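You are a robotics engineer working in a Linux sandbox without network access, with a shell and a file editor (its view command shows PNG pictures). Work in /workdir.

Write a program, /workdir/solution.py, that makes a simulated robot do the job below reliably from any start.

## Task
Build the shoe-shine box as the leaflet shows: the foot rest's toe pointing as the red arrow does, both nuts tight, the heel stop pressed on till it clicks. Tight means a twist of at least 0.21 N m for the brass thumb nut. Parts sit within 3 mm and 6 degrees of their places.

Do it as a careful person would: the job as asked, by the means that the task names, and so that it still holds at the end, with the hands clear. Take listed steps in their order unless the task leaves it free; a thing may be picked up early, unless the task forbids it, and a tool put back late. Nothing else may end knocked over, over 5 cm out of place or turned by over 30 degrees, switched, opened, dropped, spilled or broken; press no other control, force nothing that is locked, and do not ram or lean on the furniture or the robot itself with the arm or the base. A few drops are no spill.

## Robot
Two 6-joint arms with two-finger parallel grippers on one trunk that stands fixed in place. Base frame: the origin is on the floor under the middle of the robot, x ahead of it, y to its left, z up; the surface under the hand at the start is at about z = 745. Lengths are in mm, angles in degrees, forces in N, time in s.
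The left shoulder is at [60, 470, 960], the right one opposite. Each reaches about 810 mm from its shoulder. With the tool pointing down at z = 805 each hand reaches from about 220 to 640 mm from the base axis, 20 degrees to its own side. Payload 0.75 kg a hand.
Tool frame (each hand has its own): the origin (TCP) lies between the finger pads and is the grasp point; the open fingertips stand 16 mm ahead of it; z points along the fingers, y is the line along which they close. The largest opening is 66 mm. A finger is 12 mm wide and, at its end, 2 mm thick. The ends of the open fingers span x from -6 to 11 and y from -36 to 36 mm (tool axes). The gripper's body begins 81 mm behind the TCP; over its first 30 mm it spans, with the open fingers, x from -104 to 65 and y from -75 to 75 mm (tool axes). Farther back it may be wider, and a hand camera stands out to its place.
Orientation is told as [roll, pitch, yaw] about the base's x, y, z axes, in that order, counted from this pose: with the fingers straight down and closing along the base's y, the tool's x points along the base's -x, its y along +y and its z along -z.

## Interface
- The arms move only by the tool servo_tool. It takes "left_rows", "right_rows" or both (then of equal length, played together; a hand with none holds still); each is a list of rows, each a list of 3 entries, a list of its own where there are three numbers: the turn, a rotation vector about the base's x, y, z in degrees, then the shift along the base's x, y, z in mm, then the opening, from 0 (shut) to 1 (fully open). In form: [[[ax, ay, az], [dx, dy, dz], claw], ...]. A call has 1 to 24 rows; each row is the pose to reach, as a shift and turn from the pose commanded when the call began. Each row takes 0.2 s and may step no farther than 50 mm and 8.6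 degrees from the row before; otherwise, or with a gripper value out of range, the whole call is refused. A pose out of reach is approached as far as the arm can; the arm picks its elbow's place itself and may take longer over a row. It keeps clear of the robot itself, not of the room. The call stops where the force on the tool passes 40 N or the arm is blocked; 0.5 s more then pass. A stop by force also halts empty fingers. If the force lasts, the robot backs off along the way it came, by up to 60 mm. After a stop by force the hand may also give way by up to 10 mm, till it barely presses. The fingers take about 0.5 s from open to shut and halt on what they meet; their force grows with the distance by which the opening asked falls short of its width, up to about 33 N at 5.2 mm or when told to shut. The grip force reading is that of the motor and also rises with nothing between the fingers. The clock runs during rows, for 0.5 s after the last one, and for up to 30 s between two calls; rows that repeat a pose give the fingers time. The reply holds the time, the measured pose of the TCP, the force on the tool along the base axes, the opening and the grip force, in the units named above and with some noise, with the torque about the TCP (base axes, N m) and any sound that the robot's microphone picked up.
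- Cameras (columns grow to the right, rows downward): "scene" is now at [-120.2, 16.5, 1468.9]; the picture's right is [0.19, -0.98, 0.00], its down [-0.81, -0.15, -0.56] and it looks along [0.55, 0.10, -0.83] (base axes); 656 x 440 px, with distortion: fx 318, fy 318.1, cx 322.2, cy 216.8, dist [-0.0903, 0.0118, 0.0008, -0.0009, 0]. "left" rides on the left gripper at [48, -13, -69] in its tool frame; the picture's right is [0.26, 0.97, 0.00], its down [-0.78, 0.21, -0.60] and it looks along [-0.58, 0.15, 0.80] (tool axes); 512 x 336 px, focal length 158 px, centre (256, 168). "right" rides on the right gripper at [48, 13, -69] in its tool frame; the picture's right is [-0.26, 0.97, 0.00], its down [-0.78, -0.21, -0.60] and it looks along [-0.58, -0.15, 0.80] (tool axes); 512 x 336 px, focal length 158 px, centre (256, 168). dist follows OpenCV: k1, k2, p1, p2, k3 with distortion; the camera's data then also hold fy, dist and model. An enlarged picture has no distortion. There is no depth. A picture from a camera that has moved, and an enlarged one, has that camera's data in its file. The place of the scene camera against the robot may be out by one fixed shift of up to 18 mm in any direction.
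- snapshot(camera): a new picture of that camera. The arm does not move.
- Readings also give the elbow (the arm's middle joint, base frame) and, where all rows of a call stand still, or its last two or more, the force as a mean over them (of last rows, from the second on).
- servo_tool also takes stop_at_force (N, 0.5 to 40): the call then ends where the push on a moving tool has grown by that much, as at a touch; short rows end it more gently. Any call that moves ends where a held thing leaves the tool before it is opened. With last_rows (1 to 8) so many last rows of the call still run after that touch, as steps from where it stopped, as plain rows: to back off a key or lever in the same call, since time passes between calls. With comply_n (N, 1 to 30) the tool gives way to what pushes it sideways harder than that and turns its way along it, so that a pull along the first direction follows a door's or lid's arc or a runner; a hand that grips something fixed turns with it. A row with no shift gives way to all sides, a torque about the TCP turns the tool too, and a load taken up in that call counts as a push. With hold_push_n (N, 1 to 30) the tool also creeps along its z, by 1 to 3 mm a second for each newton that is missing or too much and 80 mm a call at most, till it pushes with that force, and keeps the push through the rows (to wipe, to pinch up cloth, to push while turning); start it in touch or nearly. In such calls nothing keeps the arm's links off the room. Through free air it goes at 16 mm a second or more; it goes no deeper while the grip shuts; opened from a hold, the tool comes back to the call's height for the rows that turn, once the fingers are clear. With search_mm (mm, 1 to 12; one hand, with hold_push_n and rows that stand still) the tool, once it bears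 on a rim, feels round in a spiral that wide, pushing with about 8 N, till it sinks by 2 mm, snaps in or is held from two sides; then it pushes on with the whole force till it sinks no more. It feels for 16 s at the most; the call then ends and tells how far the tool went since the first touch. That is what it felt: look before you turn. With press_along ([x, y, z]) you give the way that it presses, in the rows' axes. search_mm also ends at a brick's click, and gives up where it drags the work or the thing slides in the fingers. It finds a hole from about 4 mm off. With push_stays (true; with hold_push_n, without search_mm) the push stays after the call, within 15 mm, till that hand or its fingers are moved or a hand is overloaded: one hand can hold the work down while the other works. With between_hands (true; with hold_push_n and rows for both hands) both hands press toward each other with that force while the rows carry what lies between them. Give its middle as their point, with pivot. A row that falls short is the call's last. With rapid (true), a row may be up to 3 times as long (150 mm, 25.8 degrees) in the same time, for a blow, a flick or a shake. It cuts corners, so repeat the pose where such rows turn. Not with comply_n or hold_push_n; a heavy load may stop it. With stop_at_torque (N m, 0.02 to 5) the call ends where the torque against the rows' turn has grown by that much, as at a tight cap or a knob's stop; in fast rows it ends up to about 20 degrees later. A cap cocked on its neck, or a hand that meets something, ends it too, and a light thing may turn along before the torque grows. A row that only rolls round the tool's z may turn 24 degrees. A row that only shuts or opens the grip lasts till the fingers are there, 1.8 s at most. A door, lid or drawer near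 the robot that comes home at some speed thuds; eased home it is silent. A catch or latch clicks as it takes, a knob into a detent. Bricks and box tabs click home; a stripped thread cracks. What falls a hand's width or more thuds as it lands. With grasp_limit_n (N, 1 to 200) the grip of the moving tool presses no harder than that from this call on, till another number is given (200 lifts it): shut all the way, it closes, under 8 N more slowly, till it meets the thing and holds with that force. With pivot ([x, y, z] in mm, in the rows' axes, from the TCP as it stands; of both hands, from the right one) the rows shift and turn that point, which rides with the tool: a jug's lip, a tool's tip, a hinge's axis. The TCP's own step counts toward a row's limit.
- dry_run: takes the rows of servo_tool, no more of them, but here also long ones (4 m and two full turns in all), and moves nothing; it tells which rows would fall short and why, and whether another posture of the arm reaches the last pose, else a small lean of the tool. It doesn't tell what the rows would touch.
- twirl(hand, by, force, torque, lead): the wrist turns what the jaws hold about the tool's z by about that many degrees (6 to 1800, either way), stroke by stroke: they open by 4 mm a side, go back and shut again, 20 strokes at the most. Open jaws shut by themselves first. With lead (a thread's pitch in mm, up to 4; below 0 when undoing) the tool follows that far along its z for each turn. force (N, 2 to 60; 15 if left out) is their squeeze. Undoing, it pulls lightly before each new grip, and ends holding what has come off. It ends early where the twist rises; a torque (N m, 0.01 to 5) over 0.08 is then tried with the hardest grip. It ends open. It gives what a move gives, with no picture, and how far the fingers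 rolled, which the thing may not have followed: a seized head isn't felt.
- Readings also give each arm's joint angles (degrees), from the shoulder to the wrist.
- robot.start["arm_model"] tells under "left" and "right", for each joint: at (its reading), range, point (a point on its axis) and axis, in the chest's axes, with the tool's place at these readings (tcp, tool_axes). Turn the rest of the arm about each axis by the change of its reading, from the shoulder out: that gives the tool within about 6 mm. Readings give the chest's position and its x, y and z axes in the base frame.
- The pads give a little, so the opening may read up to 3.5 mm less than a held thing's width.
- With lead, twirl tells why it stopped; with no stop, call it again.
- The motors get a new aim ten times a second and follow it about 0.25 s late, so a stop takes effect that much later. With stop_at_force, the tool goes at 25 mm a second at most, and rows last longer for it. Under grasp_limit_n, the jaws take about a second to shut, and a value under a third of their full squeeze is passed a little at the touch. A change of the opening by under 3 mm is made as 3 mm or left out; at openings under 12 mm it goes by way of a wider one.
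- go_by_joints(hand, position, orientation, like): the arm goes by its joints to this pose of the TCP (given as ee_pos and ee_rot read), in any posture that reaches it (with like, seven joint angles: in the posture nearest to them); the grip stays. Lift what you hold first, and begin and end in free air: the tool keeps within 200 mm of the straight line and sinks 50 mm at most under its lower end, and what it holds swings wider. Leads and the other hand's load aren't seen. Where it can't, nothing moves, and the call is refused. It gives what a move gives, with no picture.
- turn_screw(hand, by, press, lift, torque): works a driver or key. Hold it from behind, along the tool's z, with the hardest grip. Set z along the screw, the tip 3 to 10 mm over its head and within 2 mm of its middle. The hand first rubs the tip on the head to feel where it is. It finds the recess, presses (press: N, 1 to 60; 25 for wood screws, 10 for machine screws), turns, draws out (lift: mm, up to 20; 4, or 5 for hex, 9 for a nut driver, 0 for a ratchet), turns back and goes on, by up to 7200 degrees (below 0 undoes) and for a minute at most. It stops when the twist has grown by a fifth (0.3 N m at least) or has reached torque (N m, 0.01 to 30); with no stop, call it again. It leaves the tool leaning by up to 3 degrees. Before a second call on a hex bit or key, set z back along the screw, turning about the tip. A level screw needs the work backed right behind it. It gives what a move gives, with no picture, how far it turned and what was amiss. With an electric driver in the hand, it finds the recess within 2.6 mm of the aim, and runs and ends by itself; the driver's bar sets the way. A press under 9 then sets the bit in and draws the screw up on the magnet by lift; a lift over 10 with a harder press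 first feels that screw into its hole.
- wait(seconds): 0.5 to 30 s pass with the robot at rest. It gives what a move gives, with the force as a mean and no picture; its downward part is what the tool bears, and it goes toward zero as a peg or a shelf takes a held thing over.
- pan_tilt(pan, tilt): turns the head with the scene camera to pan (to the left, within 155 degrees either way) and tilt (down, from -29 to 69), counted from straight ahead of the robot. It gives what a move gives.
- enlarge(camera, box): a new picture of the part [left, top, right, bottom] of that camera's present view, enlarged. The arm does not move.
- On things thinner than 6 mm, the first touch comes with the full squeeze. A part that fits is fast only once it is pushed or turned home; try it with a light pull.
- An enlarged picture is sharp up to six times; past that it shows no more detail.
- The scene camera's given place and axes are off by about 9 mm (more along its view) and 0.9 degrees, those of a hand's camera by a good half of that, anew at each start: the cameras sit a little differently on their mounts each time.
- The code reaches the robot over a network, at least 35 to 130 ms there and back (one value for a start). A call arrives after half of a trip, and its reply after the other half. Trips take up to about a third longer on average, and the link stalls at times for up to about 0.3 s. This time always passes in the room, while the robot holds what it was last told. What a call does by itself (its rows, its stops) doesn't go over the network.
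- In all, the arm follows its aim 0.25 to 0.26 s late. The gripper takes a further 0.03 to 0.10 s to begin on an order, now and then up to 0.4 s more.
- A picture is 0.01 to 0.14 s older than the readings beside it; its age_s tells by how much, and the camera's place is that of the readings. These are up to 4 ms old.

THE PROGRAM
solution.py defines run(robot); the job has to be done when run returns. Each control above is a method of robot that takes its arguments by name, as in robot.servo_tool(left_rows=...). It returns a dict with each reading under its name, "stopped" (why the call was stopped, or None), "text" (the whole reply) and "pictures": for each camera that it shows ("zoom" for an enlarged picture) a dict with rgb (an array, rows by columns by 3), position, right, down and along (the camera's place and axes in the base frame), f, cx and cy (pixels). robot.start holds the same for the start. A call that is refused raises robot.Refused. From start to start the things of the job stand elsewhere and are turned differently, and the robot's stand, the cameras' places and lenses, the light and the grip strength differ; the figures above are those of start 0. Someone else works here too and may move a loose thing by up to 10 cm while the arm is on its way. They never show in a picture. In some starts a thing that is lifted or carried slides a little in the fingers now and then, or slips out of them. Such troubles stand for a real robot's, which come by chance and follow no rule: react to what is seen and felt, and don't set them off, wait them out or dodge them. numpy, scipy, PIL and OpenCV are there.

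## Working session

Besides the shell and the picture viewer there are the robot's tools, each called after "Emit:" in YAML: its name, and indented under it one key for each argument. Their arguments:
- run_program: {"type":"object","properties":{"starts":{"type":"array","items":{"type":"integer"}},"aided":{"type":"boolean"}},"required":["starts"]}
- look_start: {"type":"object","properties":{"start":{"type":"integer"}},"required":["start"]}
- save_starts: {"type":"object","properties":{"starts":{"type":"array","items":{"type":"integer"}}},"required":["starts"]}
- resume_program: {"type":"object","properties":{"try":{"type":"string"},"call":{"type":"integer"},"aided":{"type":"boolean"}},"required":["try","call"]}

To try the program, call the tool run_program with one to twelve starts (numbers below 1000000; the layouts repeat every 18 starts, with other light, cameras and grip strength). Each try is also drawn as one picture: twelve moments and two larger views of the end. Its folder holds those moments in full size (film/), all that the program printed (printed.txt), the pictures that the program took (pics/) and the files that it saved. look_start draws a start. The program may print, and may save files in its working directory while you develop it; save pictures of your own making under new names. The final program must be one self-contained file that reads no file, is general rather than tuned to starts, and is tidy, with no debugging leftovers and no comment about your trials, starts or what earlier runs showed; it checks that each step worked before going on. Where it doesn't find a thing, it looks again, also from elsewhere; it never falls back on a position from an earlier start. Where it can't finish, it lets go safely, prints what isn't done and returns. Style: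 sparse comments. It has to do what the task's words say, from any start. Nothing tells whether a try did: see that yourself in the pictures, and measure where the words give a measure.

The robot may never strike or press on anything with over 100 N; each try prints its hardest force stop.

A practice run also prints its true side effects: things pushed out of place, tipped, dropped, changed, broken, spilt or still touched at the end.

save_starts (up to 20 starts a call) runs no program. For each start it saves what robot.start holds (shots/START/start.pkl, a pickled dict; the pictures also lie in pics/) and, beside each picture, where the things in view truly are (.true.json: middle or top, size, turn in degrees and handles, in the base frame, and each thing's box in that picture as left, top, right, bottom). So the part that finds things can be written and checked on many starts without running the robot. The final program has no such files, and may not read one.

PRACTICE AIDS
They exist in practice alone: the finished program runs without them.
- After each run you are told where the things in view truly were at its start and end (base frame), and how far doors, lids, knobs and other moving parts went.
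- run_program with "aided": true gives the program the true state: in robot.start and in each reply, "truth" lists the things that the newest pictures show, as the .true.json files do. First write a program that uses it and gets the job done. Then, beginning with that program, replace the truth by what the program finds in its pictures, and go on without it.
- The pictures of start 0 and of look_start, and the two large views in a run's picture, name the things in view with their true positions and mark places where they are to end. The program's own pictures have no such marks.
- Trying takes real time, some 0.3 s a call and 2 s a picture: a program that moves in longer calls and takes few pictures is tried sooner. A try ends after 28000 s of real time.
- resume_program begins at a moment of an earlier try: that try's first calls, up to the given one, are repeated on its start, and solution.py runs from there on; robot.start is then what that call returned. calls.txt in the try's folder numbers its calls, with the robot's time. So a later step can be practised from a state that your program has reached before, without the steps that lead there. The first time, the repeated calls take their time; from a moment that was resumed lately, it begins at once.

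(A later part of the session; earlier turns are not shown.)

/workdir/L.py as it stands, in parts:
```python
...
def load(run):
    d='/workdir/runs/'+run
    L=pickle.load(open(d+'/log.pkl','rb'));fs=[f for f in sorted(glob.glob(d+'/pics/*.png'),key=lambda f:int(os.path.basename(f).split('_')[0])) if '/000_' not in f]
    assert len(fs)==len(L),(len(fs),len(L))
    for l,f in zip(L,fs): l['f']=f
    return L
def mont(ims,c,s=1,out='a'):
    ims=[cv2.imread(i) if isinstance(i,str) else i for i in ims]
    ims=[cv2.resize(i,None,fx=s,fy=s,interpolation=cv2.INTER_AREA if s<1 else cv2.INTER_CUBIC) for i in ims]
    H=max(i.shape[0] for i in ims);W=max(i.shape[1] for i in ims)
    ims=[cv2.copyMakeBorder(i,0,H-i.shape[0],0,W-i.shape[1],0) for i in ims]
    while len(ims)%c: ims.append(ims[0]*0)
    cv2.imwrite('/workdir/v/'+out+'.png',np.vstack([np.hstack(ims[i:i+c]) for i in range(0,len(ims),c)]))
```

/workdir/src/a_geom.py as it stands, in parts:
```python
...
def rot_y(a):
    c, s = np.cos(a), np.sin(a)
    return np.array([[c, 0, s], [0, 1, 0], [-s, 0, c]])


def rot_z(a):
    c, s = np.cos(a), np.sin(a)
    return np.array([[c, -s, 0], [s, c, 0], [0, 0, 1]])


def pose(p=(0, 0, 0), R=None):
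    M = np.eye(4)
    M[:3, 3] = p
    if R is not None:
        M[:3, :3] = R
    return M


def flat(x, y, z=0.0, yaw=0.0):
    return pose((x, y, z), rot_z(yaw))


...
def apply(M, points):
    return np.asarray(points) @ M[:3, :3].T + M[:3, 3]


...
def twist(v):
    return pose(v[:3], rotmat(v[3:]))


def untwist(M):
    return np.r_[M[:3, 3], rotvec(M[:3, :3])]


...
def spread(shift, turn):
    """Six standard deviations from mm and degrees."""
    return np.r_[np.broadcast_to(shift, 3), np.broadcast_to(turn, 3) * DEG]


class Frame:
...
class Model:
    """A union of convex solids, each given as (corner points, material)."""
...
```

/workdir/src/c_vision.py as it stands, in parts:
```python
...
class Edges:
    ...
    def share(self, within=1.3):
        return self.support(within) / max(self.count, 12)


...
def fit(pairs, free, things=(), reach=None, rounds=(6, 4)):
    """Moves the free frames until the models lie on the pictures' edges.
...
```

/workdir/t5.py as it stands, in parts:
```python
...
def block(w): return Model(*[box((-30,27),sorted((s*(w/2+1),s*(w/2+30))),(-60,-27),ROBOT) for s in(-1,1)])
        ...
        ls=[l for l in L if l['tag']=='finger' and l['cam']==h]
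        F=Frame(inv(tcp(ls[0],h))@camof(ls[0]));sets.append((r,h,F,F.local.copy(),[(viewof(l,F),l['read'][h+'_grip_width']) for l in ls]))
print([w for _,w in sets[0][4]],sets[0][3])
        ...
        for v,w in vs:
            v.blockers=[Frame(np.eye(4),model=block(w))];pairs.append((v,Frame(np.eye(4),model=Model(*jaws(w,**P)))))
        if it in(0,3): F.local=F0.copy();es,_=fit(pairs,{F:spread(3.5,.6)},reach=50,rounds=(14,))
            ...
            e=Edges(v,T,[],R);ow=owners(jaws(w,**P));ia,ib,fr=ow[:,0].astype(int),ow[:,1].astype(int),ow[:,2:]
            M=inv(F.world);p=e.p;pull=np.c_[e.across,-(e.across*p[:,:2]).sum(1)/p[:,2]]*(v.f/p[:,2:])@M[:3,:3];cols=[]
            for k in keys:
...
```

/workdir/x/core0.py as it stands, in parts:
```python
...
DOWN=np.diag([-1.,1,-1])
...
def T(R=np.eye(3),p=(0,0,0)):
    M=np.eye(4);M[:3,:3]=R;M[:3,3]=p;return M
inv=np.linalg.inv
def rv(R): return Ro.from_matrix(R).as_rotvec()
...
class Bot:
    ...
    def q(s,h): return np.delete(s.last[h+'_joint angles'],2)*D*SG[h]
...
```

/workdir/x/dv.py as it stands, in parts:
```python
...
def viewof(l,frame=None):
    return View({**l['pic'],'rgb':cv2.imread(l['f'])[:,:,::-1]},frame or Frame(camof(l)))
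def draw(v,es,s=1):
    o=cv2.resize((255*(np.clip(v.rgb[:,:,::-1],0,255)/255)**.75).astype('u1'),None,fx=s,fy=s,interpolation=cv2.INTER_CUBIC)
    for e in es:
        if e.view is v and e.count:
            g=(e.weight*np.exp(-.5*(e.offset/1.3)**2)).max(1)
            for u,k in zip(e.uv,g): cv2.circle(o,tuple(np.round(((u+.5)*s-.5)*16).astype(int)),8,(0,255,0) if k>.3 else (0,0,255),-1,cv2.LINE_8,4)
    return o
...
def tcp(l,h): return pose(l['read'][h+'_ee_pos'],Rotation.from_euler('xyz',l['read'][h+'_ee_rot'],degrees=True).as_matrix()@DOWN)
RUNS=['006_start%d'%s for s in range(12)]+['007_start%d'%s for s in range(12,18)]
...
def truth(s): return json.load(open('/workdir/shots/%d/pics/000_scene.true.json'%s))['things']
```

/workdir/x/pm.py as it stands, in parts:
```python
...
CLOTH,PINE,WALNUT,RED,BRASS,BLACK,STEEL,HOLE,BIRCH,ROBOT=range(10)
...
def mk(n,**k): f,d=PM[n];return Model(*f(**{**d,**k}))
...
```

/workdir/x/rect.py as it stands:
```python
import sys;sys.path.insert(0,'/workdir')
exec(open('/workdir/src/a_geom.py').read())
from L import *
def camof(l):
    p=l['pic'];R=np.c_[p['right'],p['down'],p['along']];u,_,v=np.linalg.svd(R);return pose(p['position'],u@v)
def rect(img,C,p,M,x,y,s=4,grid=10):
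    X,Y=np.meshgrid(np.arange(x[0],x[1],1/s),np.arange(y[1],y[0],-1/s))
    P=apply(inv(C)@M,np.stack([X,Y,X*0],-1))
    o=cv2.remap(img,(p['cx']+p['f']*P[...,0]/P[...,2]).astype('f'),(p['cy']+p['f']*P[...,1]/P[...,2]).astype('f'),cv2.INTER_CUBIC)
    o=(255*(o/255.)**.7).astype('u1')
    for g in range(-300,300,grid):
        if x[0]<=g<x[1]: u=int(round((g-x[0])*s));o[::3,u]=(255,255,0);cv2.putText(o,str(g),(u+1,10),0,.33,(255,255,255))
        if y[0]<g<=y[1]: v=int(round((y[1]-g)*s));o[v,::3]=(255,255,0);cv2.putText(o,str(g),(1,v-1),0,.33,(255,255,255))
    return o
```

View /workdir/v/a.png

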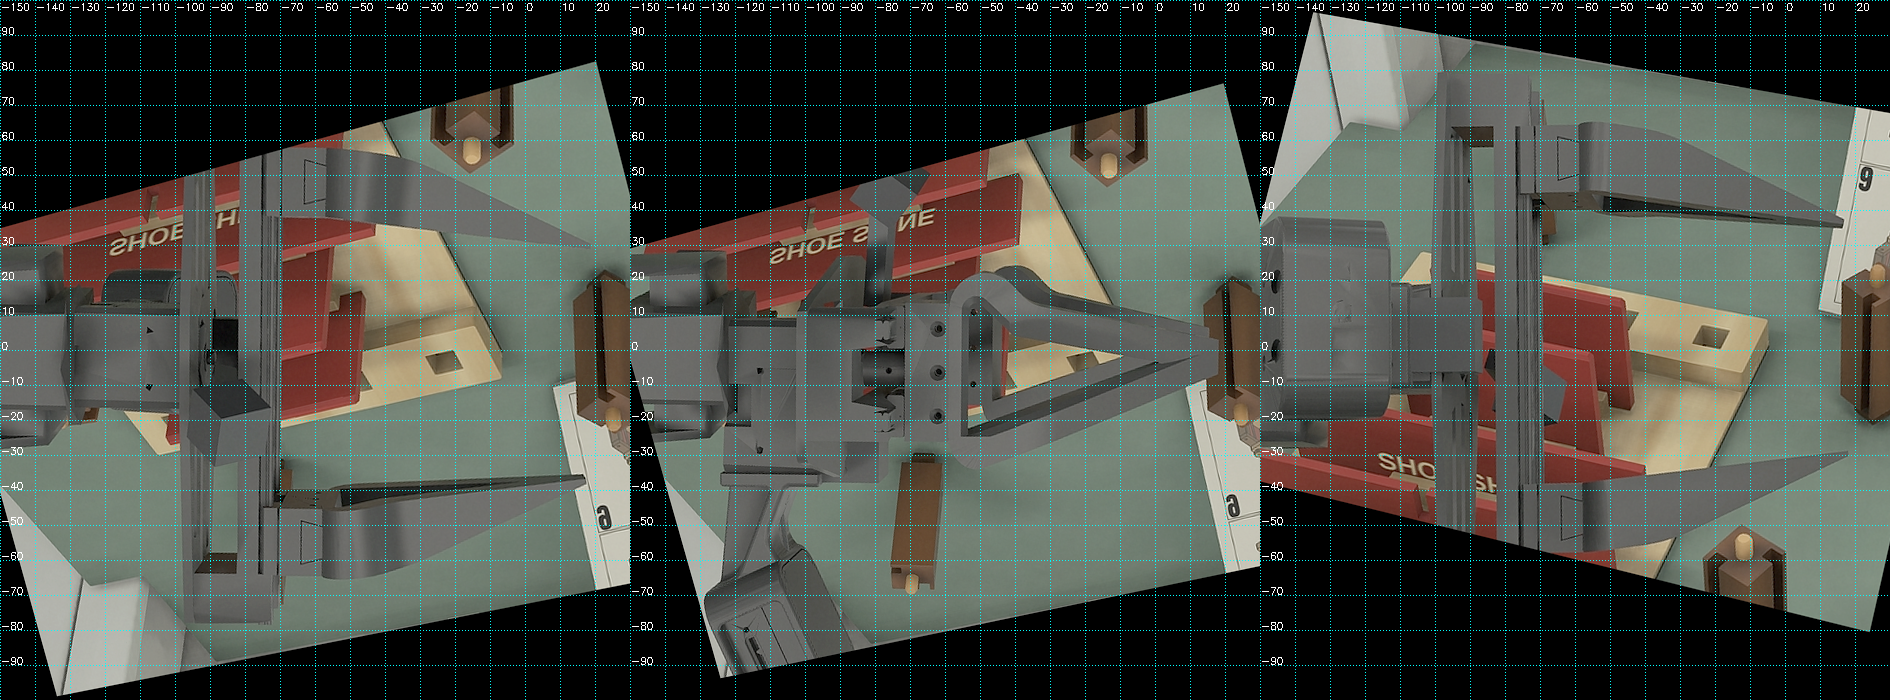

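```bash
cd /workdir && sed -i "s/F=Frame(inv(tcp(ls\[0\],h))@camof(ls\[0\]))/F=Frame(inv(tcp(ls[0],h))@camof(ls[0]),W)/; s/Frame(np.eye(4),model=/Frame(np.eye(4),W,model=/g; s/^sets=\[\]/sets=[];W=Frame(pose((0,0,1000),DOWN))/; s/M=inv(F.world);p=e.p/M=inv(F.local);p=e.p/" t5.py && time python t5.py
```

```text
[26.0, 46.0, 65.9] [[  0.26  -0.77  -0.58  47.84]
 [  0.97   0.21   0.15 -12.63]
 [  0.    -0.6    0.8  -69.04]
 [  0.     0.     0.     1.  ]]
1 {'x0': -0.98, 'x1': 9.42, 'yi': 0.26, 'yo': 0.21, 'b0': -15.93, 'b1': 19.45, 'i0': 3.66, 'i1': 3.59, 'o1': 19.18} 0.8 0.66
2 {'x0': -0.94, 'x1': 9.87, 'yi': -0.62, 'yo': 0.12, 'b0': -15.8, 'b1': 18.72, 'i0': 3.83, 'i1': 3.89, 'o1': 21.15} 0.76 0.57
3 {'x0': -0.77, 'x1': 9.79, 'yi': 0.0, 'yo': 0.19, 'b0': -16.23, 'b1': 17.98, 'i0': 4.05, 'i1': 4.78, 'o1': 23.45} 0.84 0.74
4 {'x0': -0.73, 'x1': 9.7, 'yi': 0.01, 'yo': 0.31, 'b0': -16.28, 'b1': 17.88, 'i0': 4.1, 'i1': 4.9, 'o1': 23.81} 0.9 0.78
5 {'x0': -0.68, 'x1': 9.56, 'yi': -0.01, 'yo': 0.78, 'b0': -16.44, 'b1': 17.89, 'i0': 4.19, 'i1': 5.04, 'o1': 23.89} 0.9 0.77
6 {'x0': -0.68, 'x1': 9.52, 'yi': -0.02, 'yo': 0.94, 'b0': -16.48, 'b1': 17.9, 'i0': 4.21, 'i1': 5.07, 'o1': 23.8} 0.9 0.78
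7 {'x0': -0.68, 'x1': 9.52, 'yi': -0.02, 'yo': 0.98, 'b0': -16.5, 'b1': 17.91, 'i0': 4.21, 'i1': 5.08, 'o1': 23.79} 0.9 0.78
[ 1.69 -0.09 -0.99 -0.02 -0.02  0.01] [3.59 4.29 4.46 0.22 0.12 0.27]
[-1.7  -1.53  0.94 -0.03  0.02  0.02] [4.88 3.03 4.76 0.17 0.17 0.28]
[0.93 0.95 0.84 0.93 0.82 0.93 0.78 0.93 0.93 0.96 0.91 0.92 0.93 0.94 0.87 0.89 0.81 0.95 0.93 0.94 0.93 0.9  0.9  0.91 0.9  0.84 0.86 0.83 0.9  0.95 0.91 0.94 0.88
 0.94 0.88 0.94]
real	0m19.337s
user	0m26.276s
sys	0m0.259s
```

View /workdir/v/a.png

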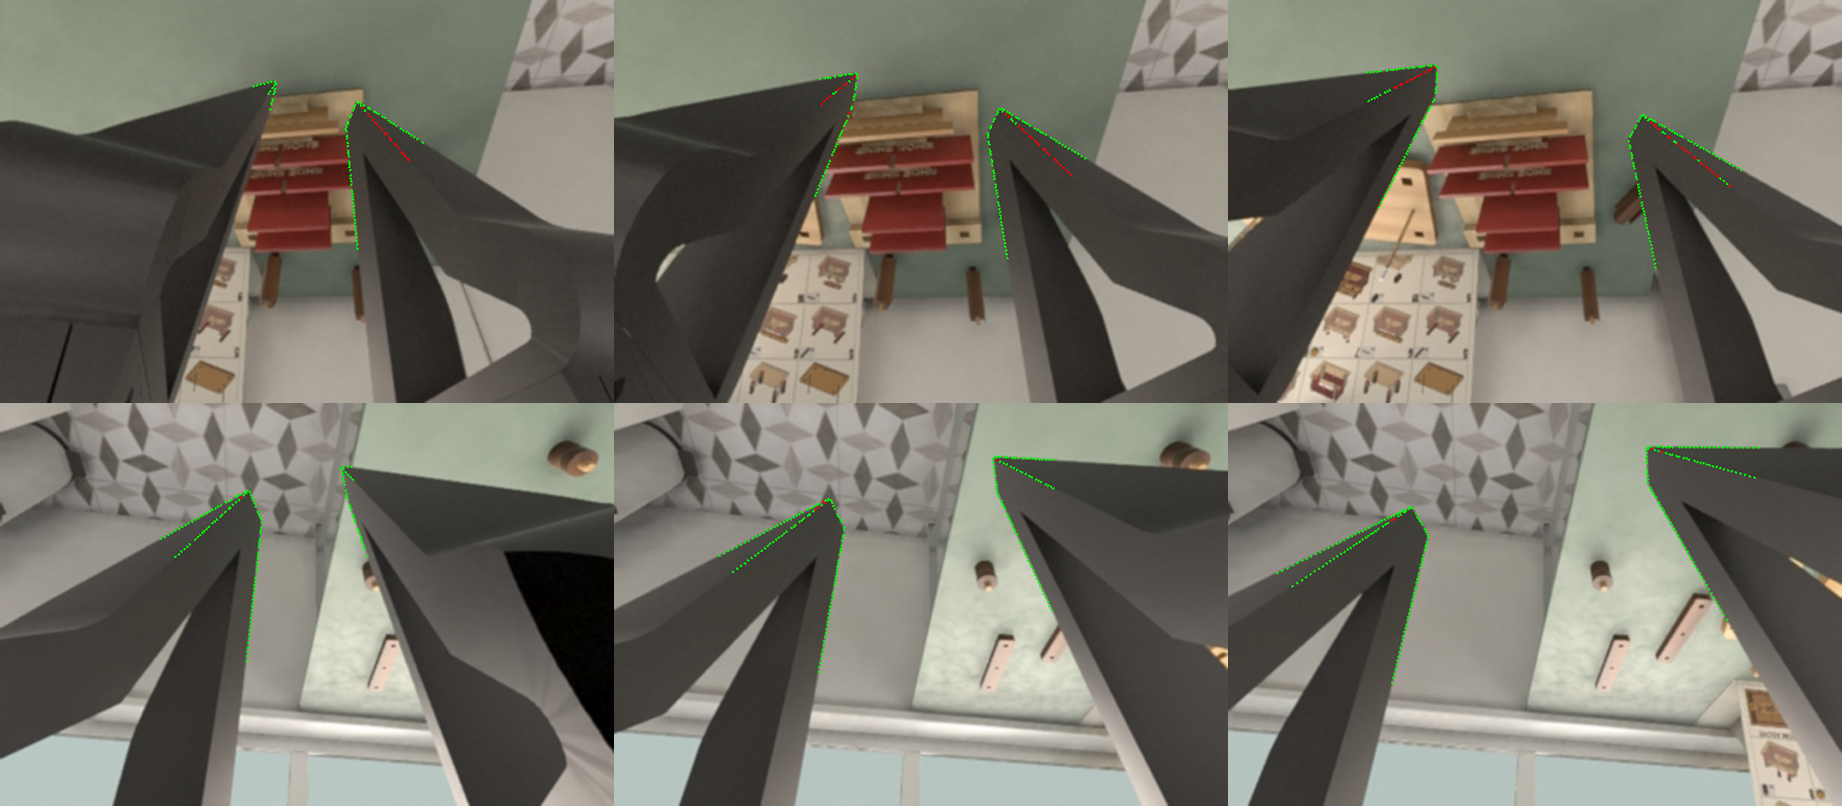

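```bash
cd /workdir && cat >> x/dv.py <<'E'
def finger_block(w):
    out=[]
    for s in(-1,1):
        tip=[(-1.5,-.6,17),(10.3,-.6,17),(-1.5,2,17),(10.3,2,17),(-17.5,3.5,-30),(19,4.2,-30),(-17.5,25,-30),(19,25,-30)]
        base=tip[4:]+[(x,y,z) for x,z in((-28,-58),(27,-42),(27,-58)) for y in(6,28)]
        out+=[((np.array(p)+[0,w/2,0])*[1,s,1],ROBOT) for p in(tip,base)]
    return Model(*out,step=50)
MOUNT=pickle.load(open('/workdir/x/mounts.pkl','rb'))
E
cat > t6.py <<'E'
exec(open('x/dv.py').read())
out=[];ims=[];fm=mk('floor');bl=finger_block(66)
for s,r in enumerate(RUNS):
    L=load(r);t=[t for t in truth(s) if 'floor' in t['name']][0];FL=Frame(flat(*t['centre'][:2],745,t['yaw']*DEG),model=fm)
    sh=[]
    for i,l in enumerate(L):
        if l['tag'] not in('floor','lash'): continue
        h=l['cam'];T=Frame(tcp(l,h));v=viewof(l,Frame(MOUNT[r,h],T));v.blockers=[Frame(np.eye(4),T,bl)]
        best=None
        for k in range(3):
            T.local=tcp(l,h)
            es,cov=fit([(v,FL)],{T:spread(5+2*k,1.5+.7*k)},reach=45+20*k,rounds=(14,8,5,4))
            if best is None or es[0].share()>best[0]: best=(es[0].share(),T.local.copy(),cov,es)
            if best[0]>.7: break
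        out.append(dict(s=s,h=h,i=i,tag=l['tag'],read=tcp(l,h),cmd=l['cmd'][h],true=best[1],cov=best[2],share=best[0],floor=FL.local,q=l['read'][h+'_joint angles']));sh.append(best[0])
        if s==5 and len(ims)<12: ims.append(draw(v,best[3]))
    print(s,np.array(sh))
pickle.dump(out,open('x/armdata.pkl','wb'));mont(ims,4,.95)
E
time python t6.py
```

```text
0 [0.94 0.82 0.97 0.84 0.84 0.83 0.97 0.92 0.87 0.94 0.95 0.94 0.94 0.92 0.95 0.96 0.96 0.96 0.94 0.88 0.91 0.97 0.98 0.99]
1 [0.95 0.94 0.79 0.87 0.87 0.88 0.94 0.78 0.94 0.93 0.94 0.94 0.93 0.91 0.89 0.86 0.84 0.85 0.94 0.87 0.94 0.94 0.93 0.91]
2 [0.9  0.93 0.74 0.81 0.81 0.81 0.89 0.83 0.95 0.93 0.93 0.94 0.93 0.93 0.94 0.8  0.82 0.8  0.94 0.96 0.94 0.92 0.93 0.94]
3 [0.97 0.84 0.94 0.95 0.96 0.95 0.95 0.9  0.87 0.82 0.83 0.83 0.93 0.95 0.95 0.89 0.88 0.88 0.96 0.81 0.91 0.95 0.96 0.96]
4 [0.79 0.92 0.79 0.96 0.96 0.97 0.88 0.98 0.89 0.85 0.84 0.85 0.95 0.95 0.95 0.95 0.94 0.94 0.96 0.95 0.95 0.94 0.94 0.94]
5 [0.93 0.97 0.89 0.97 0.97 0.96 0.98 0.96 0.94 0.96 0.97 0.97 0.86 0.94 0.97 0.97 0.96 0.95 0.96 0.97 0.95 0.82 0.83 0.8 ]
6 [0.92 0.92 0.89 0.86 0.84 0.82 0.9  0.94 0.83 0.98 0.98 0.98 0.95 0.93 0.96 0.95 0.96 0.94 0.94 0.98 0.77 0.91 0.9  0.92]
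7 [0.95 0.93 0.87 0.95 0.95 0.96 0.97 0.83 0.82 0.93 0.93 0.93 0.97 0.97 0.91 0.81 0.81 0.78 0.9  0.94 0.9  0.95 0.95 0.94]
8 [0.93 0.94 0.91 0.92 0.92 0.93 0.97 0.95 0.95 0.76 0.77 0.78 0.94 0.97 0.96 0.95 0.94 0.95 0.95 0.96 0.94 0.9  0.89 0.9 ]
9 [0.8  0.92 0.79 0.94 0.94 0.95 0.95 0.8  0.83 0.95 0.94 0.94 0.97 0.97 0.92 0.89 0.9  0.9  0.96 0.82 0.95 0.95 0.94 0.95]
10 [0.9  0.77 0.97 0.77 0.77 0.78 0.82 0.55 0.94 0.98 0.97 0.97 0.95 0.93 0.93 0.94 0.95 0.94 0.81 0.96 0.91 0.97 0.97 0.97]
11 [0.93 0.96 0.91 0.94 0.94 0.96 0.88 0.95 0.9  0.86 0.87 0.85 0.93 0.84 0.93 0.93 0.95 0.9  0.95 0.92 0.93 0.95 0.95 0.95]
12 [0.91 0.95 0.71 0.79 0.79 0.79 0.87 0.88 0.91 0.77 0.79 0.79 0.87 0.94 0.95 0.94 0.94 0.94 0.95 0.97 0.94 0.78 0.8  0.79]
13 [0.99 0.95 0.89 0.95 0.96 0.95 0.92 0.97 0.97 0.94 0.93 0.94 0.94 0.91 0.93 0.93 0.92 0.93 0.93 0.78 0.89 0.91 0.9  0.91]
14 [0.76 0.96 0.86 0.89 0.87 0.89 0.94 0.91 0.9  0.88 0.87 0.88 0.94 0.94 0.84 0.94 0.94 0.94 0.91 0.94 0.87 0.94 0.94 0.94]
15 [0.96 0.94 0.93 0.94 0.94 0.94 0.86 0.93 0.85 0.96 0.94 0.96 0.94 0.91 0.89 0.97 0.97 0.96 0.92 0.94 0.82 0.92 0.93 0.94]
16 [0.97 0.86 0.97 0.94 0.94 0.94 0.97 0.95 0.96 0.97 0.97 0.97 0.95 0.93 0.94 0.95 0.95 0.94 0.92 0.94 0.91 0.92 0.93 0.92]
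17 [0.93 0.97 0.97 0.94 0.94 0.96 0.96 0.93 0.95 0.95 0.97 0.95 0.87 0.94 0.95 0.87 0.88 0.89 0.9  0.96 0.9  0.93 0.93 0.94]
real	0m45.008s
user	1m26.300s
sys	0m0.320s
```

View /workdir/v/a.png

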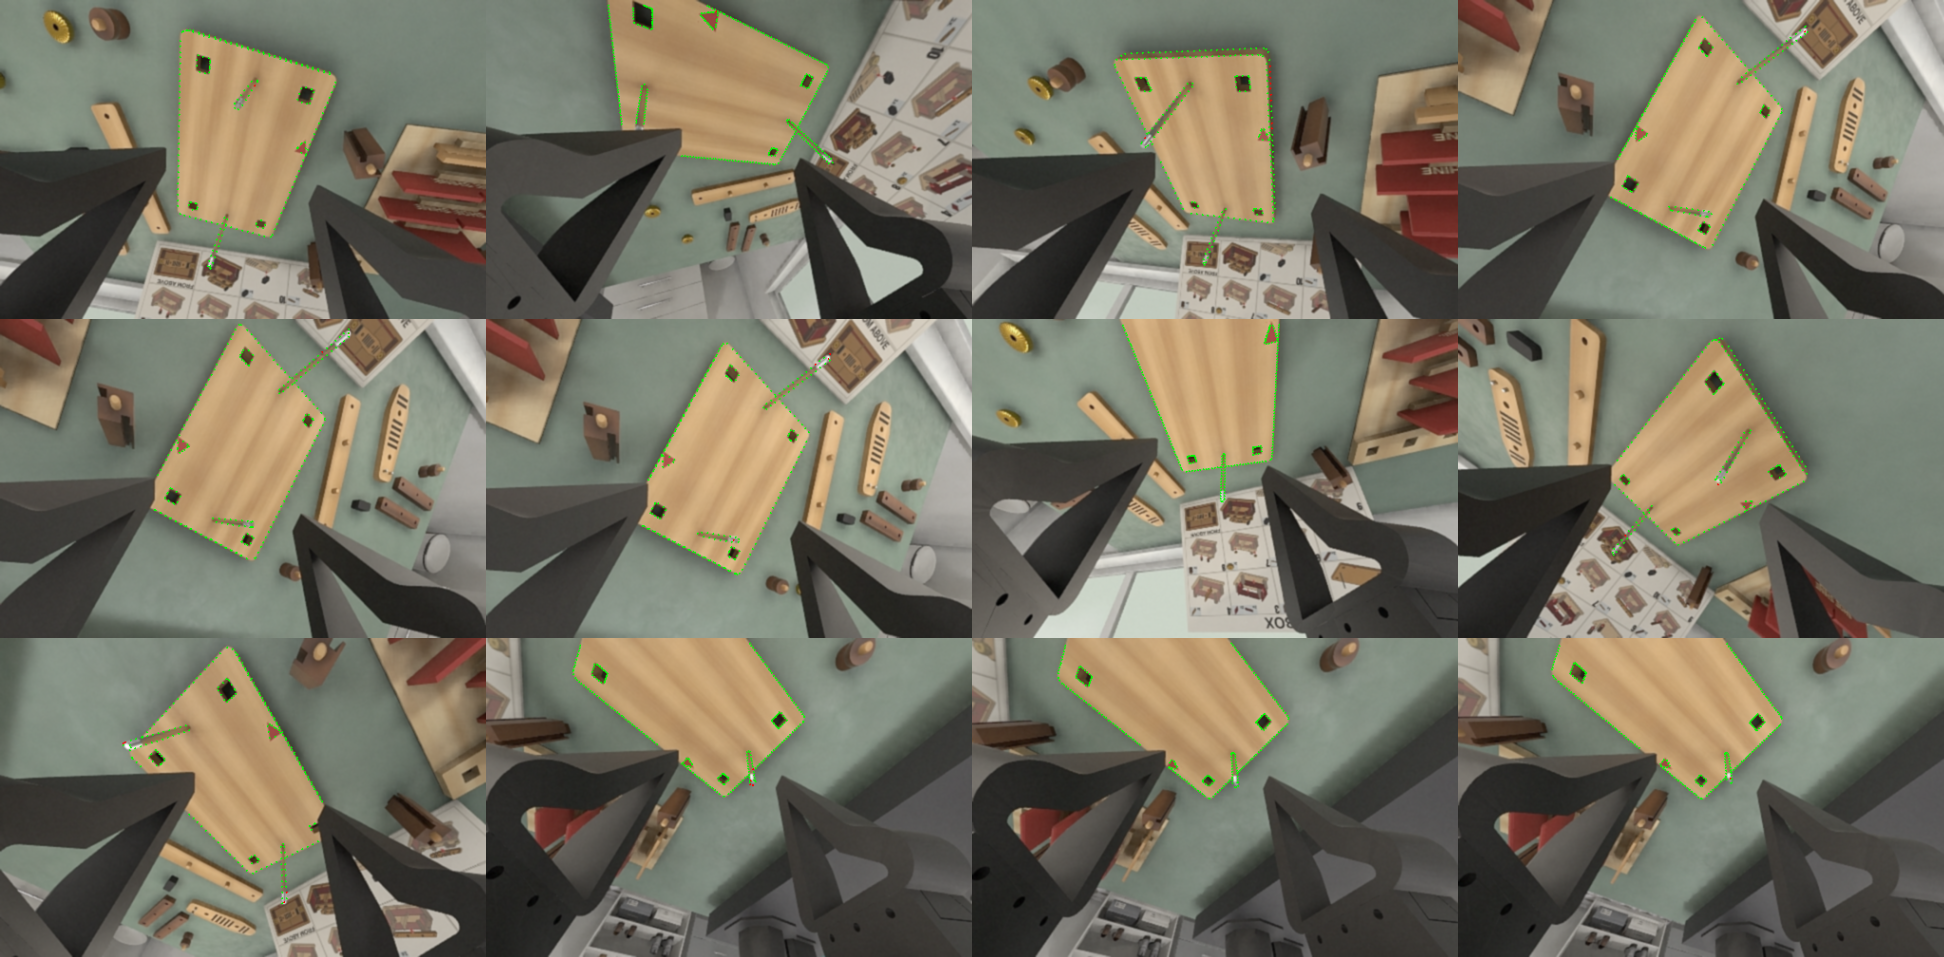

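```bash
cd /workdir && export OMP_NUM_THREADS=1 OPENBLAS_NUM_THREADS=1 && cat > x/kin.py <<'E'
SH={'left':np.array([60.,470,960]),'right':np.array([60.,-470,960])}
def chain(h,q):
    R0=rot_z(q[0]);R1=R0@rot_y(q[1]);e=SH[h]+R1@[59.5,0,300];R2=R1@rot_y(q[2]);w=e+R2[:,2]*300
    R3=R2@rot_z(q[3]);R4=R3@rot_y(q[4]);M=pose(w+R4[:,2]*199.75,R4@rot_z(q[5]))
    return M,np.array([SH[h],SH[h],e,w,w,w]),np.array([UP,R0[:,1],R0[:,1],R2[:,2],R3[:,1],R4[:,2]])
def fk(h,q): return chain(h,q)[0]
def jac(h,q):
    M,P,A=chain(h,q);return np.r_[M[:3,:3].T@np.cross(A,M[:3,3]-P).T,M[:3,:3].T@A.T]
def ik(h,M,flip=False):
    w=M[:3,3]-M[:3,2]*199.75-SH[h];q0=np.arctan2(w[1],w[0]);r=np.hypot(w[0],w[1]);L=np.hypot(59.5,300);b=np.arctan2(59.5,300)
    d=np.hypot(r,w[2]);c=(d*d-L*L-300**2)/(2*L*300)
    if abs(c)>1: return None
    e=np.arccos(c);q1=np.arctan2(r,w[2])-np.arctan2(300*np.sin(e),L+300*c)-b;q2=e+b
    R=(rot_z(q0)@rot_y(q1+q2)).T@M[:3,:3];s=-1 if flip else 1
    return np.array([q0,q1,q2,np.arctan2(s*R[1,2],s*R[0,2]),s*np.arccos(np.clip(R[2,2],-1,1)),np.arctan2(s*R[2,1],-s*R[2,0])])
def grav(h,q):
    M,P,A=chain(h,q);cs=[(.8,(P[1]+P[2])/2,1),(.75,(P[2]+P[3])/2,2),(.35,apply(M,[0,0,-150]),4),(.55,apply(M,[-15,0,-95]),5)]
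    return np.array([sum(m*9.81e-3*A[j]@np.cross(c-P[j],-UP) for m,c,k in cs if k>=j) for j in range(6)])
E
cat > t7.py <<'E'
exec(open('x/dv.py').read());exec(open('x/kin.py').read())
D=pickle.load(open('x/armdata.pkl','rb'))
for d in D:
    d['qq']=ik(d['h'],d['read']);d['e']=ik(d['h'],d['cmd'])-d['qq'];d['r']=untwist(inv(d['read'])@d['true']);d['g']=grav(d['h'],d['qq']);d['J']=jac(d['h'],d['qq'])
    qt=ik(d['h'],d['true']);d['dq']=(qt-d['qq'])/DEG if qt is not None else np.full(6,np.nan)
for d in D[24:48]: print(d['h'][0],d['tag'][:2],np.round(d['qq']/DEG),'lag',(d['e']/DEG).round(1),'dq',d['dq'].round(2),'g',d['g'].round(1)[1:])
print(np.median([np.sqrt(np.diag(d['cov']))/[1,1,1,DEG,DEG,DEG] for d in D],0))
E
python t7.py
```

```text
l fl [-39.  45.  34.  -1. 101. -13.] lag [-0.5 -0.2 -0.2  1.   0.2 -0.8] dq [-1.96  0.27  0.38  4.87 -1.78  0.99] g [ 8.9  3.8 -0.   0.1 -0. ]
l fl [ -47.   19.   81.   16.   61. -154.] lag [ 0.  -2.   1.5 -0.9 -2.   0.2] dq [-1.16 -0.79  1.68  3.53 -3.04  1.87] g [ 7.   3.9 -0.2  0.2 -0. ]
l fl [-43.  31.  51.   2.  88. -24.] lag [ 0.2 -0.1 -0.2  0.7  0.1  0. ] dq [-1.77  1.01 -1.3   4.5  -0.49  1.42] g [ 8.1  3.9 -0.1  0.2 -0. ]
l fl [-20.   8. 109. -37.  36.  95.] lag [-0.1 -1.4  1.5 -0.2 -2.8  0.7] dq [-2.64 -0.31  1.39  5.   -3.29  0.81] g [5.7 3.7 0.3 0.2 0. ]
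l la [-19.   7. 109. -36.  36.  96.] lag [-0.6 -1.1  1.6 -0.6 -3.   0.3] dq [-2.82 -0.31  0.86  6.12 -2.74 -0.19] g [5.7 3.8 0.3 0.2 0. ]
l la [-20.   6. 110. -37.  36.  96.] lag [-0.2 -0.2  0.8  0.2 -3.3  0.4] dq [-2.84 -0.36  0.97  6.   -2.88 -0.11] g [5.6 3.8 0.3 0.2 0. ]
l fl [-34.  42.  36.  -1. 102. -20.] lag [-0.5 -0.  -0.4  1.1  0.1 -0.4] dq [-2.39 -0.58  1.99  5.54 -2.72  0.62] g [ 8.7  3.8 -0.   0.1 -0. ]
l fl [-49.   4. 112.  31.  34.  42.] lag [-0.9 -1.1  1.8  4.9 -2.  -4.7] dq [-2.42  0.36 -0.83  3.96 -0.36  1.73] g [ 5.4  3.8 -0.1  0.3  0. ]
l fl [-44.  20.  73.   1.  77. -39.] lag [ 0.3  0.5 -1.1  0.3  0.5 -0.6] dq [-2.13  0.36  0.17  4.96 -1.64  0.71] g [ 7.1  3.9 -0.1  0.2 -0. ]
l fl [-38.  34.  59.  -3.  77. -20.] lag [-0.   0.5 -1.3  0.8  0.4 -0.1] dq [-2.16  0.35  0.27  5.11 -1.75  0.76] g [ 8.3  3.9  0.   0.2 -0. ]
l la [-38.  37.  57.  -3.  78. -20.] lag [-0.4 -1.8  0.8  0.8 -0.5 -0.6] dq [-2.19  0.24  0.47  5.13 -1.96  0.7 ] g [ 8.5  3.9  0.   0.2 -0. ]
l la [-38.  35.  58.  -3.  78. -20.] lag [-0.2 -0.2  0.   1.  -0.2 -0.1] dq [-2.15  0.29  0.35  5.11 -1.79  0.77] g [ 8.4  3.9  0.   0.2 -0. ]
r fl [ 43.  33.  63.   6.  62. -47.] lag [ 0.6 -0.7  1.1 -1.4 -2.2  0.7] dq [ 0.12 -0.6   1.42  0.54 -1.63 -0.81] g [ 8.3  4.1 -0.1  0.3 -0. ]
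r fl [ 58.  33.  63. -24.  54. -55.] lag [ 0.6 -1.6  2.3 -2.9 -2.3  2.5] dq [ 0.07  0.64 -1.7   1.03  1.11 -1.22] g [ 8.4  4.1  0.2  0.4 -0. ]
r fl [ 49.  28.  72.   5.  57. -22.] lag [ 0.2 -1.8  0.9 -1.2 -0.8  1.5] dq [ 0.09 -0.06  0.08  0.63 -0.48 -0.82] g [ 7.9  4.1 -0.1  0.4 -0. ]
r fl [ 55.  34.  58.  -5.  66. -56.] lag [ 0.8 -0.8  1.2 -2.  -2.   1.1] dq [ 0.06  1.07 -2.85  0.84  2.13 -0.9 ] g [ 8.4  4.1 -0.   0.3 -0. ]
r la [ 55.  36.  57.  -6.  66. -57.] lag [ 0.4 -2.6  2.5 -1.7 -2.2  1.9] dq [ 0.16  0.97 -2.63  0.72  1.97 -0.66] g [ 8.5  4.1 -0.   0.3 -0. ]
r la [ 55.  34.  58.  -5.  66. -56.] lag [ 0.7 -1.   1.6 -2.2 -2.6  1.3] dq [ 0.19  0.93 -2.43  0.63  1.51 -0.65] g [ 8.4  4.1 -0.   0.3 -0. ]
r fl [ 78.  31.  75. -39.  56. 103.] lag [ 0.1 -1.3 -0.2  0.7 -0.  -0.4] dq [ 0.05 -0.13  0.04  0.7  -0.55 -0.6 ] g [8.  3.9 0.4 0.1 0. ]
r fl [  40.   34.   62.   16.   50. -149.] lag [-0.4 -1.5  3.   1.6 -4.5 -1.9] dq [ 0.31 -0.21  0.52  0.06 -0.86 -0.49] g [ 8.4  4.1 -0.2  0.3 -0. ]
r fl [ 38.  35.  60.  12.  62. -32.] lag [ 0.1 -0.5  0.6 -1.5 -0.7  1.2] dq [ 0.12 -0.67  1.43  0.61 -1.44 -1.07] g [ 8.5  4.1 -0.2  0.3 -0. ]
r fl [  41.   53.   14.   11.   93. -148.] lag [  0.2  -9.7  18.8   0.4 -11.8  -2.3] dq [ 0.12 -3.36  6.86  0.43 -3.98 -1.37] g [ 9.2  3.6 -0.2  0.2 -0. ]
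r la [  42.   50.   22.   10.   89. -149.] lag [-0.5 -6.1 10.5  0.9 -7.2 -1.6] dq [-0.   -3.55  7.22  0.65 -4.36 -1.54] g [ 9.1  3.7 -0.2  0.2 -0. ]
r la [  42.   50.   24.   10.   87. -149.] lag [-0.7 -6.5  7.9  1.2 -5.5 -1.8] dq [ 0.13 -2.06  4.11  0.47 -2.55 -1.12] g [ 9.2  3.8 -0.2  0.2 -0. ]
[1.25 1.28 0.87 0.28 0.29 0.15]
```

```bash
cd /workdir && export OMP_NUM_THREADS=1 OPENBLAS_NUM_THREADS=1 && cat > t8.py <<'E'
exec(open('t7.py').read().split('for d in D[24')[0])
SG={'left':np.array([-1,1,1,-1,1,-1.]),'right':np.ones(6)}
for d in D[24:48]:
    q=np.delete(d['q'],2)*SG[d['h']];print(d['h'][0],q,'ik-q',(d['qq']/DEG-q).round(1),'cmd-q',(ik(d['h'],d['cmd'])/DEG-q).round(1),'ee-fk',(d['read'][:3,3]-fk(d['h'],q*DEG)[:3,3]).round(1),'ee-cmd',(d['read'][:3,3]-d['cmd'][:3,3]).round(1))
E
python t8.py
```

```text
l [-39.   45.4  33.8  -1.  101.1 -12.9] ik-q [ 0.1  0.1 -0.1 -0.   0.1 -0. ] cmd-q [-0.5 -0.1 -0.4  1.   0.2 -0.8] ee-fk [0.5 0.4 0.1] ee-cmd [ 1.1  1.3 -3.1]
l [ -47.3   19.4   80.9   15.7   61.2 -153.6] ik-q [ 0.1  0.   0.  -0.1  0.   0. ] cmd-q [ 0.1 -2.   1.6 -1.  -2.   0.3] ee-fk [ 0.1  0.3 -0.5] ee-cmd [ 3.   1.7 -9.7]
l [-43.3  31.4  51.5   2.3  87.9 -23.7] ik-q [ 0.  -0.  -0.1 -0.1 -0.  -0. ] cmd-q [ 0.2 -0.2 -0.3  0.7  0.1 -0. ] ee-fk [0.2 0.1 0.6] ee-cmd [-3.  -3.1 -2.7]
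l [-19.7   7.5 109.  -36.6  35.9  95.4] ik-q [ 0.   0.   0.  -0.1 -0.   0.1] cmd-q [-0.1 -1.4  1.5 -0.3 -2.8  0.8] ee-fk [-0.1  0.2 -0.4] ee-cmd [-1.4 -3.1 -5.2]
l [-19.2   7.3 108.9 -36.1  36.   95.7] ik-q [ 0.  -0.   0.1 -0.2  0.1  0.1] cmd-q [-0.6 -1.2  1.6 -0.8 -2.9  0.5] ee-fk [-0.5 -0.2  0.1] ee-cmd [ 0.3  0.8 -3.1]
l [-19.6   6.3 109.8 -37.1  36.3  95.8] ik-q [ 0.  -0.  -0.1 -0.   0.1 -0. ] cmd-q [-0.2 -0.2  0.7  0.2 -3.2  0.4] ee-fk [0.2 0.1 0.3] ee-cmd [-5.9 -2.2  0.2]
l [-34.   42.4  36.4  -1.1 101.5 -19.9] ik-q [-0. -0. -0.  0.  0. -0.] cmd-q [-0.5 -0.  -0.4  1.1  0.1 -0.4] ee-fk [-0.  -0.2  0.2] ee-cmd [ 0.3  1.2 -2. ]
l [-49.2   4.1 111.9  31.3  34.5  41.9] ik-q [ 0.1  0.1 -0.  -0.  -0.1  0. ] cmd-q [-0.8 -1.1  1.8  4.9 -2.1 -4.7] ee-fk [ 0.3 -0.  -0.3] ee-cmd [ 1.9  0.9 -4.4]
l [-44.5  20.2  73.3   0.7  76.7 -38.9] ik-q [ 0.  -0.  -0.1 -0.   0.1 -0.1] cmd-q [ 0.3  0.5 -1.2  0.3  0.6 -0.7] ee-fk [ 0.3 -0.   0.7] ee-cmd [-4.3 -0.5 -1.7]
l [-38.4  34.4  58.9  -3.   77.3 -20.3] ik-q [ 0.   0.1  0.  -0.  -0.   0.1] cmd-q [-0.   0.6 -1.3  0.8  0.4  0. ] ee-fk [ 0.2  0.3 -0.5] ee-cmd [-4.1  0.4 -2.3]
l [-38.   36.8  56.7  -3.1  78.2 -19.6] ik-q [-0.  -0.1  0.1  0.1 -0.  -0.1] cmd-q [-0.4 -1.8  0.9  0.9 -0.5 -0.7] ee-fk [-0.   0.2  0.4] ee-cmd [  1.7   0.  -12.3]
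l [-38.2  35.1  57.7  -3.2  77.7 -20.1] ik-q [-0.   0.1 -0.1 -0.   0.1 -0.1] cmd-q [-0.2 -0.1 -0.1  1.  -0.  -0.2] ee-fk [-0.1 -0.1 -0.1] ee-cmd [-1.2 -0.9 -1.8]
r [ 43.   32.8  62.7   5.4  61.7 -46.8] ik-q [ 0.  -0.1  0.2  0.2 -0.1 -0. ] cmd-q [ 0.6 -0.8  1.2 -1.2 -2.3  0.6] ee-fk [-0.8  0.3  0.2] ee-cmd [-0.8 -3.3 -3.2]
r [ 58.1  32.7  63.4 -24.3  53.9 -54.9] ik-q [-0.   0.  -0.1  0.2 -0.  -0.1] cmd-q [ 0.6 -1.6  2.2 -2.7 -2.3  2.4] ee-fk [ 0.1  0.3 -0.2] ee-cmd [ 1.2 -0.1 -8.3]
r [ 49.4  27.8  71.6   4.6  57.5 -21.7] ik-q [ 0.   0.1 -0.   0.  -0.   0. ] cmd-q [ 0.2 -1.7  0.9 -1.2 -0.8  1.5] ee-fk [ 0.1  0.2 -0.4] ee-cmd [ -0.5   2.4 -12.8]
r [ 54.8  33.8  58.1  -5.3  65.7 -56.1] ik-q [ 0. -0.  0.  0. -0.  0.] cmd-q [ 0.8 -0.9  1.3 -2.  -2.   1.2] ee-fk [-0.3  0.1  0.3] ee-cmd [ 0.3 -2.7 -4. ]
r [ 55.2  35.5  56.9  -5.7  66.  -56.8] ik-q [-0.   0.  -0.   0.1 -0.  -0. ] cmd-q [ 0.4 -2.6  2.5 -1.6 -2.3  1.9] ee-fk [ 0.1  0.2 -0.1] ee-cmd [  0.5   2.1 -14.4]
r [ 54.9  33.9  57.7  -5.2  66.4 -56.2] ik-q [-0.1 -0.   0.1  0.1 -0.1 -0.1] cmd-q [ 0.7 -1.   1.7 -2.1 -2.7  1.3] ee-fk [ 0.1 -0.  -0.2] ee-cmd [-0.8 -2.8 -3.8]
r [ 78.   31.1  74.8 -39.4  56.1 103.2] ik-q [-0.   0.   0.1 -0.1 -0.1  0.1] cmd-q [ 0.1 -1.3 -0.1  0.7 -0.1 -0.3] ee-fk [ 0.4 -0.1 -0.4] ee-cmd [  2.5  -1.2 -12.9]
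r [  40.1   33.6   62.3   15.7   49.9 -149.1] ik-q [-0.   0.1 -0.1  0.   0.1  0.2] cmd-q [-0.4 -1.4  2.9  1.6 -4.4 -1.7] ee-fk [ 0.1 -0.2 -0.5] ee-cmd [-4.   1.1 -4.5]
r [ 38.   35.4  60.1  12.   62.3 -32.5] ik-q [-0.  -0.1  0.2 -0.  -0.2  0. ] cmd-q [ 0.  -0.6  0.8 -1.5 -0.9  1.3] ee-fk [ 0.4 -0.5 -0.1] ee-cmd [-2.3  3.2 -1.7]
r [  40.9   53.    14.4   10.6   92.9 -148.1] ik-q [-0.   0.4 -0.8  0.1  0.4  0.1] cmd-q [  0.2  -9.3  18.    0.5 -11.4  -2.2] ee-fk [ 0.1 -0.1  0.2] ee-cmd [ 3.4 -1.4 -3.1]
r [  41.6   49.7   22.2   10.2   88.5 -148.8] ik-q [-0.   0.1 -0.4  0.1  0.2  0.1] cmd-q [-0.5 -6.  10.2  0.9 -7.  -1.5] ee-fk [0.2 0.  0.6] ee-cmd [-0.9  3.2 -9.4]
r [  41.7   50.3   24.4   10.    86.9 -148.6] ik-q [ 0.1 -0.   0.1 -0.1  0.   0.1] cmd-q [-0.6 -6.6  8.   1.1 -5.4 -1.7] ee-fk [-0.6  0.2 -0.2] ee-cmd [ -0.5   4.9 -28.5]
```

```bash
cd /workdir && export OMP_NUM_THREADS=1 OPENBLAS_NUM_THREADS=1 && cat > t9.py <<'E'
exec(open('t7.py').read().split('for d in D[24')[0])
U=np.array([1,1,1,DEG,DEG,DEG])
def adj(M):
    R,p=M[:3,:3],M[:3,3];K=np.array([[0,-p[2],p[1]],[p[2],0,-p[0]],[-p[1],p[0],0]]);return np.block([[R,K@R],[np.zeros((3,3)),R]])
def run(feat,sig,name,show=False):
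    res=[];X=[];chi=[]
    for s in range(18):
        ds=[d for d in D if d['s']==s and d['share']>.72];n=len(sig)+6;x=np.zeros(2*n+3)
        S=np.r_[sig,spread(.7,.3),sig,spread(.7,.3),.4,.4,.3*DEG]
        for it in range(3):
            A=[];b=[];rr=[]
            for d in ds:
                k=n*(d['h']=='right');F=feat(d);q=d['qq']+F@x[k:k+n-6];M=fk(d['h'],q)@twist(x[k+n-6:k+n])
                T=d['floor']@flat(x[-3],x[-2],0,x[-1])@inv(d['floor'])@d['true'];r=untwist(inv(M)@T)
                a=np.zeros((6,len(x)));a[:,k:k+n-6]=jac(d['h'],q)@F;a[:,k+n-6:k+n]=np.eye(6);a[:,-3:]=-adj(inv(T)@d['floor'])[:,[0,1,5]]
                W=np.linalg.cholesky(inv(d['cov']*.25+np.diag(spread(.15,.05)**2))).T;A.append(W@a);b.append(W@r)
                rr.append(np.r_[(adj(inv(d['floor'])@T)@r)/U])
            A=np.vstack(A);b=np.concatenate(b);x+=np.linalg.solve(A.T@A+np.diag(1/S**2),A.T@b-x/S**2)
        res+=rr;X+=[x[:n],x[n:2*n]];chi.append((b**2).mean())
    res=np.array(res);print(name,'rms at floor',np.sqrt((res**2).mean(0)),'chi',np.mean(chi).round(2));X=np.array(X)
    if show: print(' mean',X[:,:-6].mean(0)/DEG,'\n sd',X[:,:-6].std(0)/DEG,'\n mount',X[:,-6:].mean(0)/U,X[:,-6:].std(0)/U)
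    return X
I=np.eye(6)
run(lambda d:I,np.full(6,3*DEG),'offset',1)
run(lambda d:np.c_[I,np.diag(d['g'])],np.r_[np.full(6,3*DEG),np.array([.01,.3,.5,2,2,2])*DEG],'sag',1)
run(lambda d:np.c_[I,np.diag(np.tanh(d['g']/.03))],np.r_[np.full(6,3*DEG),np.array([.01,.01,.01,1,1,1])*DEG],'lash g',1)
run(lambda d:np.c_[I,np.diag(d['qq']-np.array([0,.5,1.1,0,1.1,0]))],np.r_[np.full(6,3*DEG),np.full(6,1*DEG)],'gain',1)
run(lambda d:np.c_[I,np.diag(d['e']/DEG)],np.r_[np.full(6,3*DEG),np.full(6,.3*DEG)],'lag',1)
E
python t9.py
```

```text
offset rms at floor [0.62 0.6  0.94 0.29 0.24 0.12] chi 3.05
 mean [-0.11  0.27 -0.11  0.22 -0.55 -0.1 ] 
 sd [0.93 0.5  0.71 2.27 1.58 2.15] 
 mount [-0.76 -0.02 -0.57 -0.    0.04 -0.  ] [0.46 0.63 0.99 0.24 0.2  0.02]
sag rms at floor [0.56 0.57 0.84 0.27 0.23 0.11] chi 2.58
 mean [-0.1  -0.2   0.55  0.22 -0.6  -0.13  0.    0.04 -0.13  0.44  0.39  1.07] 
 sd [0.93 0.95 1.32 2.27 1.56 2.18 0.   0.05 0.44 0.42 0.63 1.75] 
 mount [-0.85  0.02  0.13  0.01  0.02 -0.  ] [0.4  0.69 1.12 0.25 0.2  0.02]
lash g rms at floor [0.61 0.58 0.96 0.28 0.23 0.1 ] chi 2.88
 mean [-0.11  0.23 -0.08  0.22 -0.5  -0.11  0.    0.   -0.    0.03 -0.03  0.08] 
 sd [0.92 0.53 0.72 2.27 1.43 2.15 0.   0.   0.   0.06 0.24 0.12] 
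 mount [-0.78 -0.01 -0.41  0.    0.03 -0.  ] [0.48 0.65 1.12 0.24 0.2  0.02]
gain rms at floor [0.56 0.55 0.83 0.27 0.22 0.11] chi 2.49
 mean [-0.15  0.12 -0.02  0.22 -0.45 -0.12  0.14  0.25  0.06 -0.18 -0.03  0.05] 
 sd [0.94 0.71 1.03 2.27 1.69 2.21 0.33 0.39 0.46 0.3  0.39 0.07] 
 mount [-0.77  0.04  0.14  0.01  0.04 -0.  ] [0.4  0.74 0.98 0.24 0.2  0.02]
lag rms at floor [0.59 0.56 0.92 0.28 0.22 0.1 ] chi 2.73
 mean [-0.1   0.25 -0.1   0.23 -0.53 -0.12  0.02  0.01  0.02  0.01  0.01 -0.02] 
 sd [0.92 0.45 0.66 2.26 1.57 2.16 0.06 0.02 0.03 0.06 0.06 0.08] 
 mount [-0.74  0.02 -0.57 -0.01  0.04 -0.  ] [0.5  0.65 0.95 0.24 0.21 0.02]
```

```bash
cd /workdir && cat x/core0.py > solution.py && cat >> solution.py <<'E'
def run(robot):
    b=Bot(robot);log=[]
    print(robot.start['left_ee_rot'],robot.start['right_ee_rot'])
    def both(qs,n=1,tag='',**kw):
        a={}
        for h in SH:
            M=fk(h,qs[h]);c=b.cmd[h];a[h+'_rows']=[[(rv(M[:3,:3]@c[:3,:3].T)/D).tolist(),(M[:3,3]-c[:3,3]).tolist(),1.]]*n;b.cmd[h]=M
        b.last=robot.servo_tool(**a,**kw);rec(tag)
    def rec(tag):
        log.append(dict(tag=tag,t=b.last['time'],text=b.last['text'],cmd={h:ik(h,b.cmd[h]) for h in SH},q={h:ik(h,b.tcp(h)) for h in SH},F={h:b.last[h+'_wrist_force'] for h in SH}))
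    for P,tilt in(([330,160,960],0),([420,120,960],0),([300,330,960],0),([450,120,980],30)):
        for h,g in(('left',1),('right',-1)):
            M=pose(np.array(P)*[1,g,1],-g*40,tilt,20)
            b.last=robot.go_by_joints(hand=h,position=M[:3,3].tolist(),orientation=Ro.from_matrix(M[:3,:3]@DOWN).as_euler('xyz',degrees=True).tolist());b.cmd[h]=M
        rec('go');q0={h:ik(h,b.cmd[h]) for h in SH};sg=np.array([1,1,-1,1,1,-1])
        for a in list(np.arange(.3,2.5,.3))+list(np.arange(2.1,-2.5,-.3))+list(np.arange(-2.1,1.6,.3)):
            both({h:q0[h]+a*D*sg for h in SH},tag='ramp')
        for k in range(3): b.last=robot.wait(seconds=2);rec('wait')
        for k in range(1,7): both({h:q0[h]+(1.5+.04*k)*D*sg for h in SH},tag='tiny')
        for a in(-2,2,-2,2): 
            both({h:q0[h]+a*D*sg for h in SH},tag='jump');both({h:q0[h]+a*D*sg for h in SH},tag='again')
    pickle.dump(log,open('log.pkl','wb'))
E
```

```text
(no output)
```

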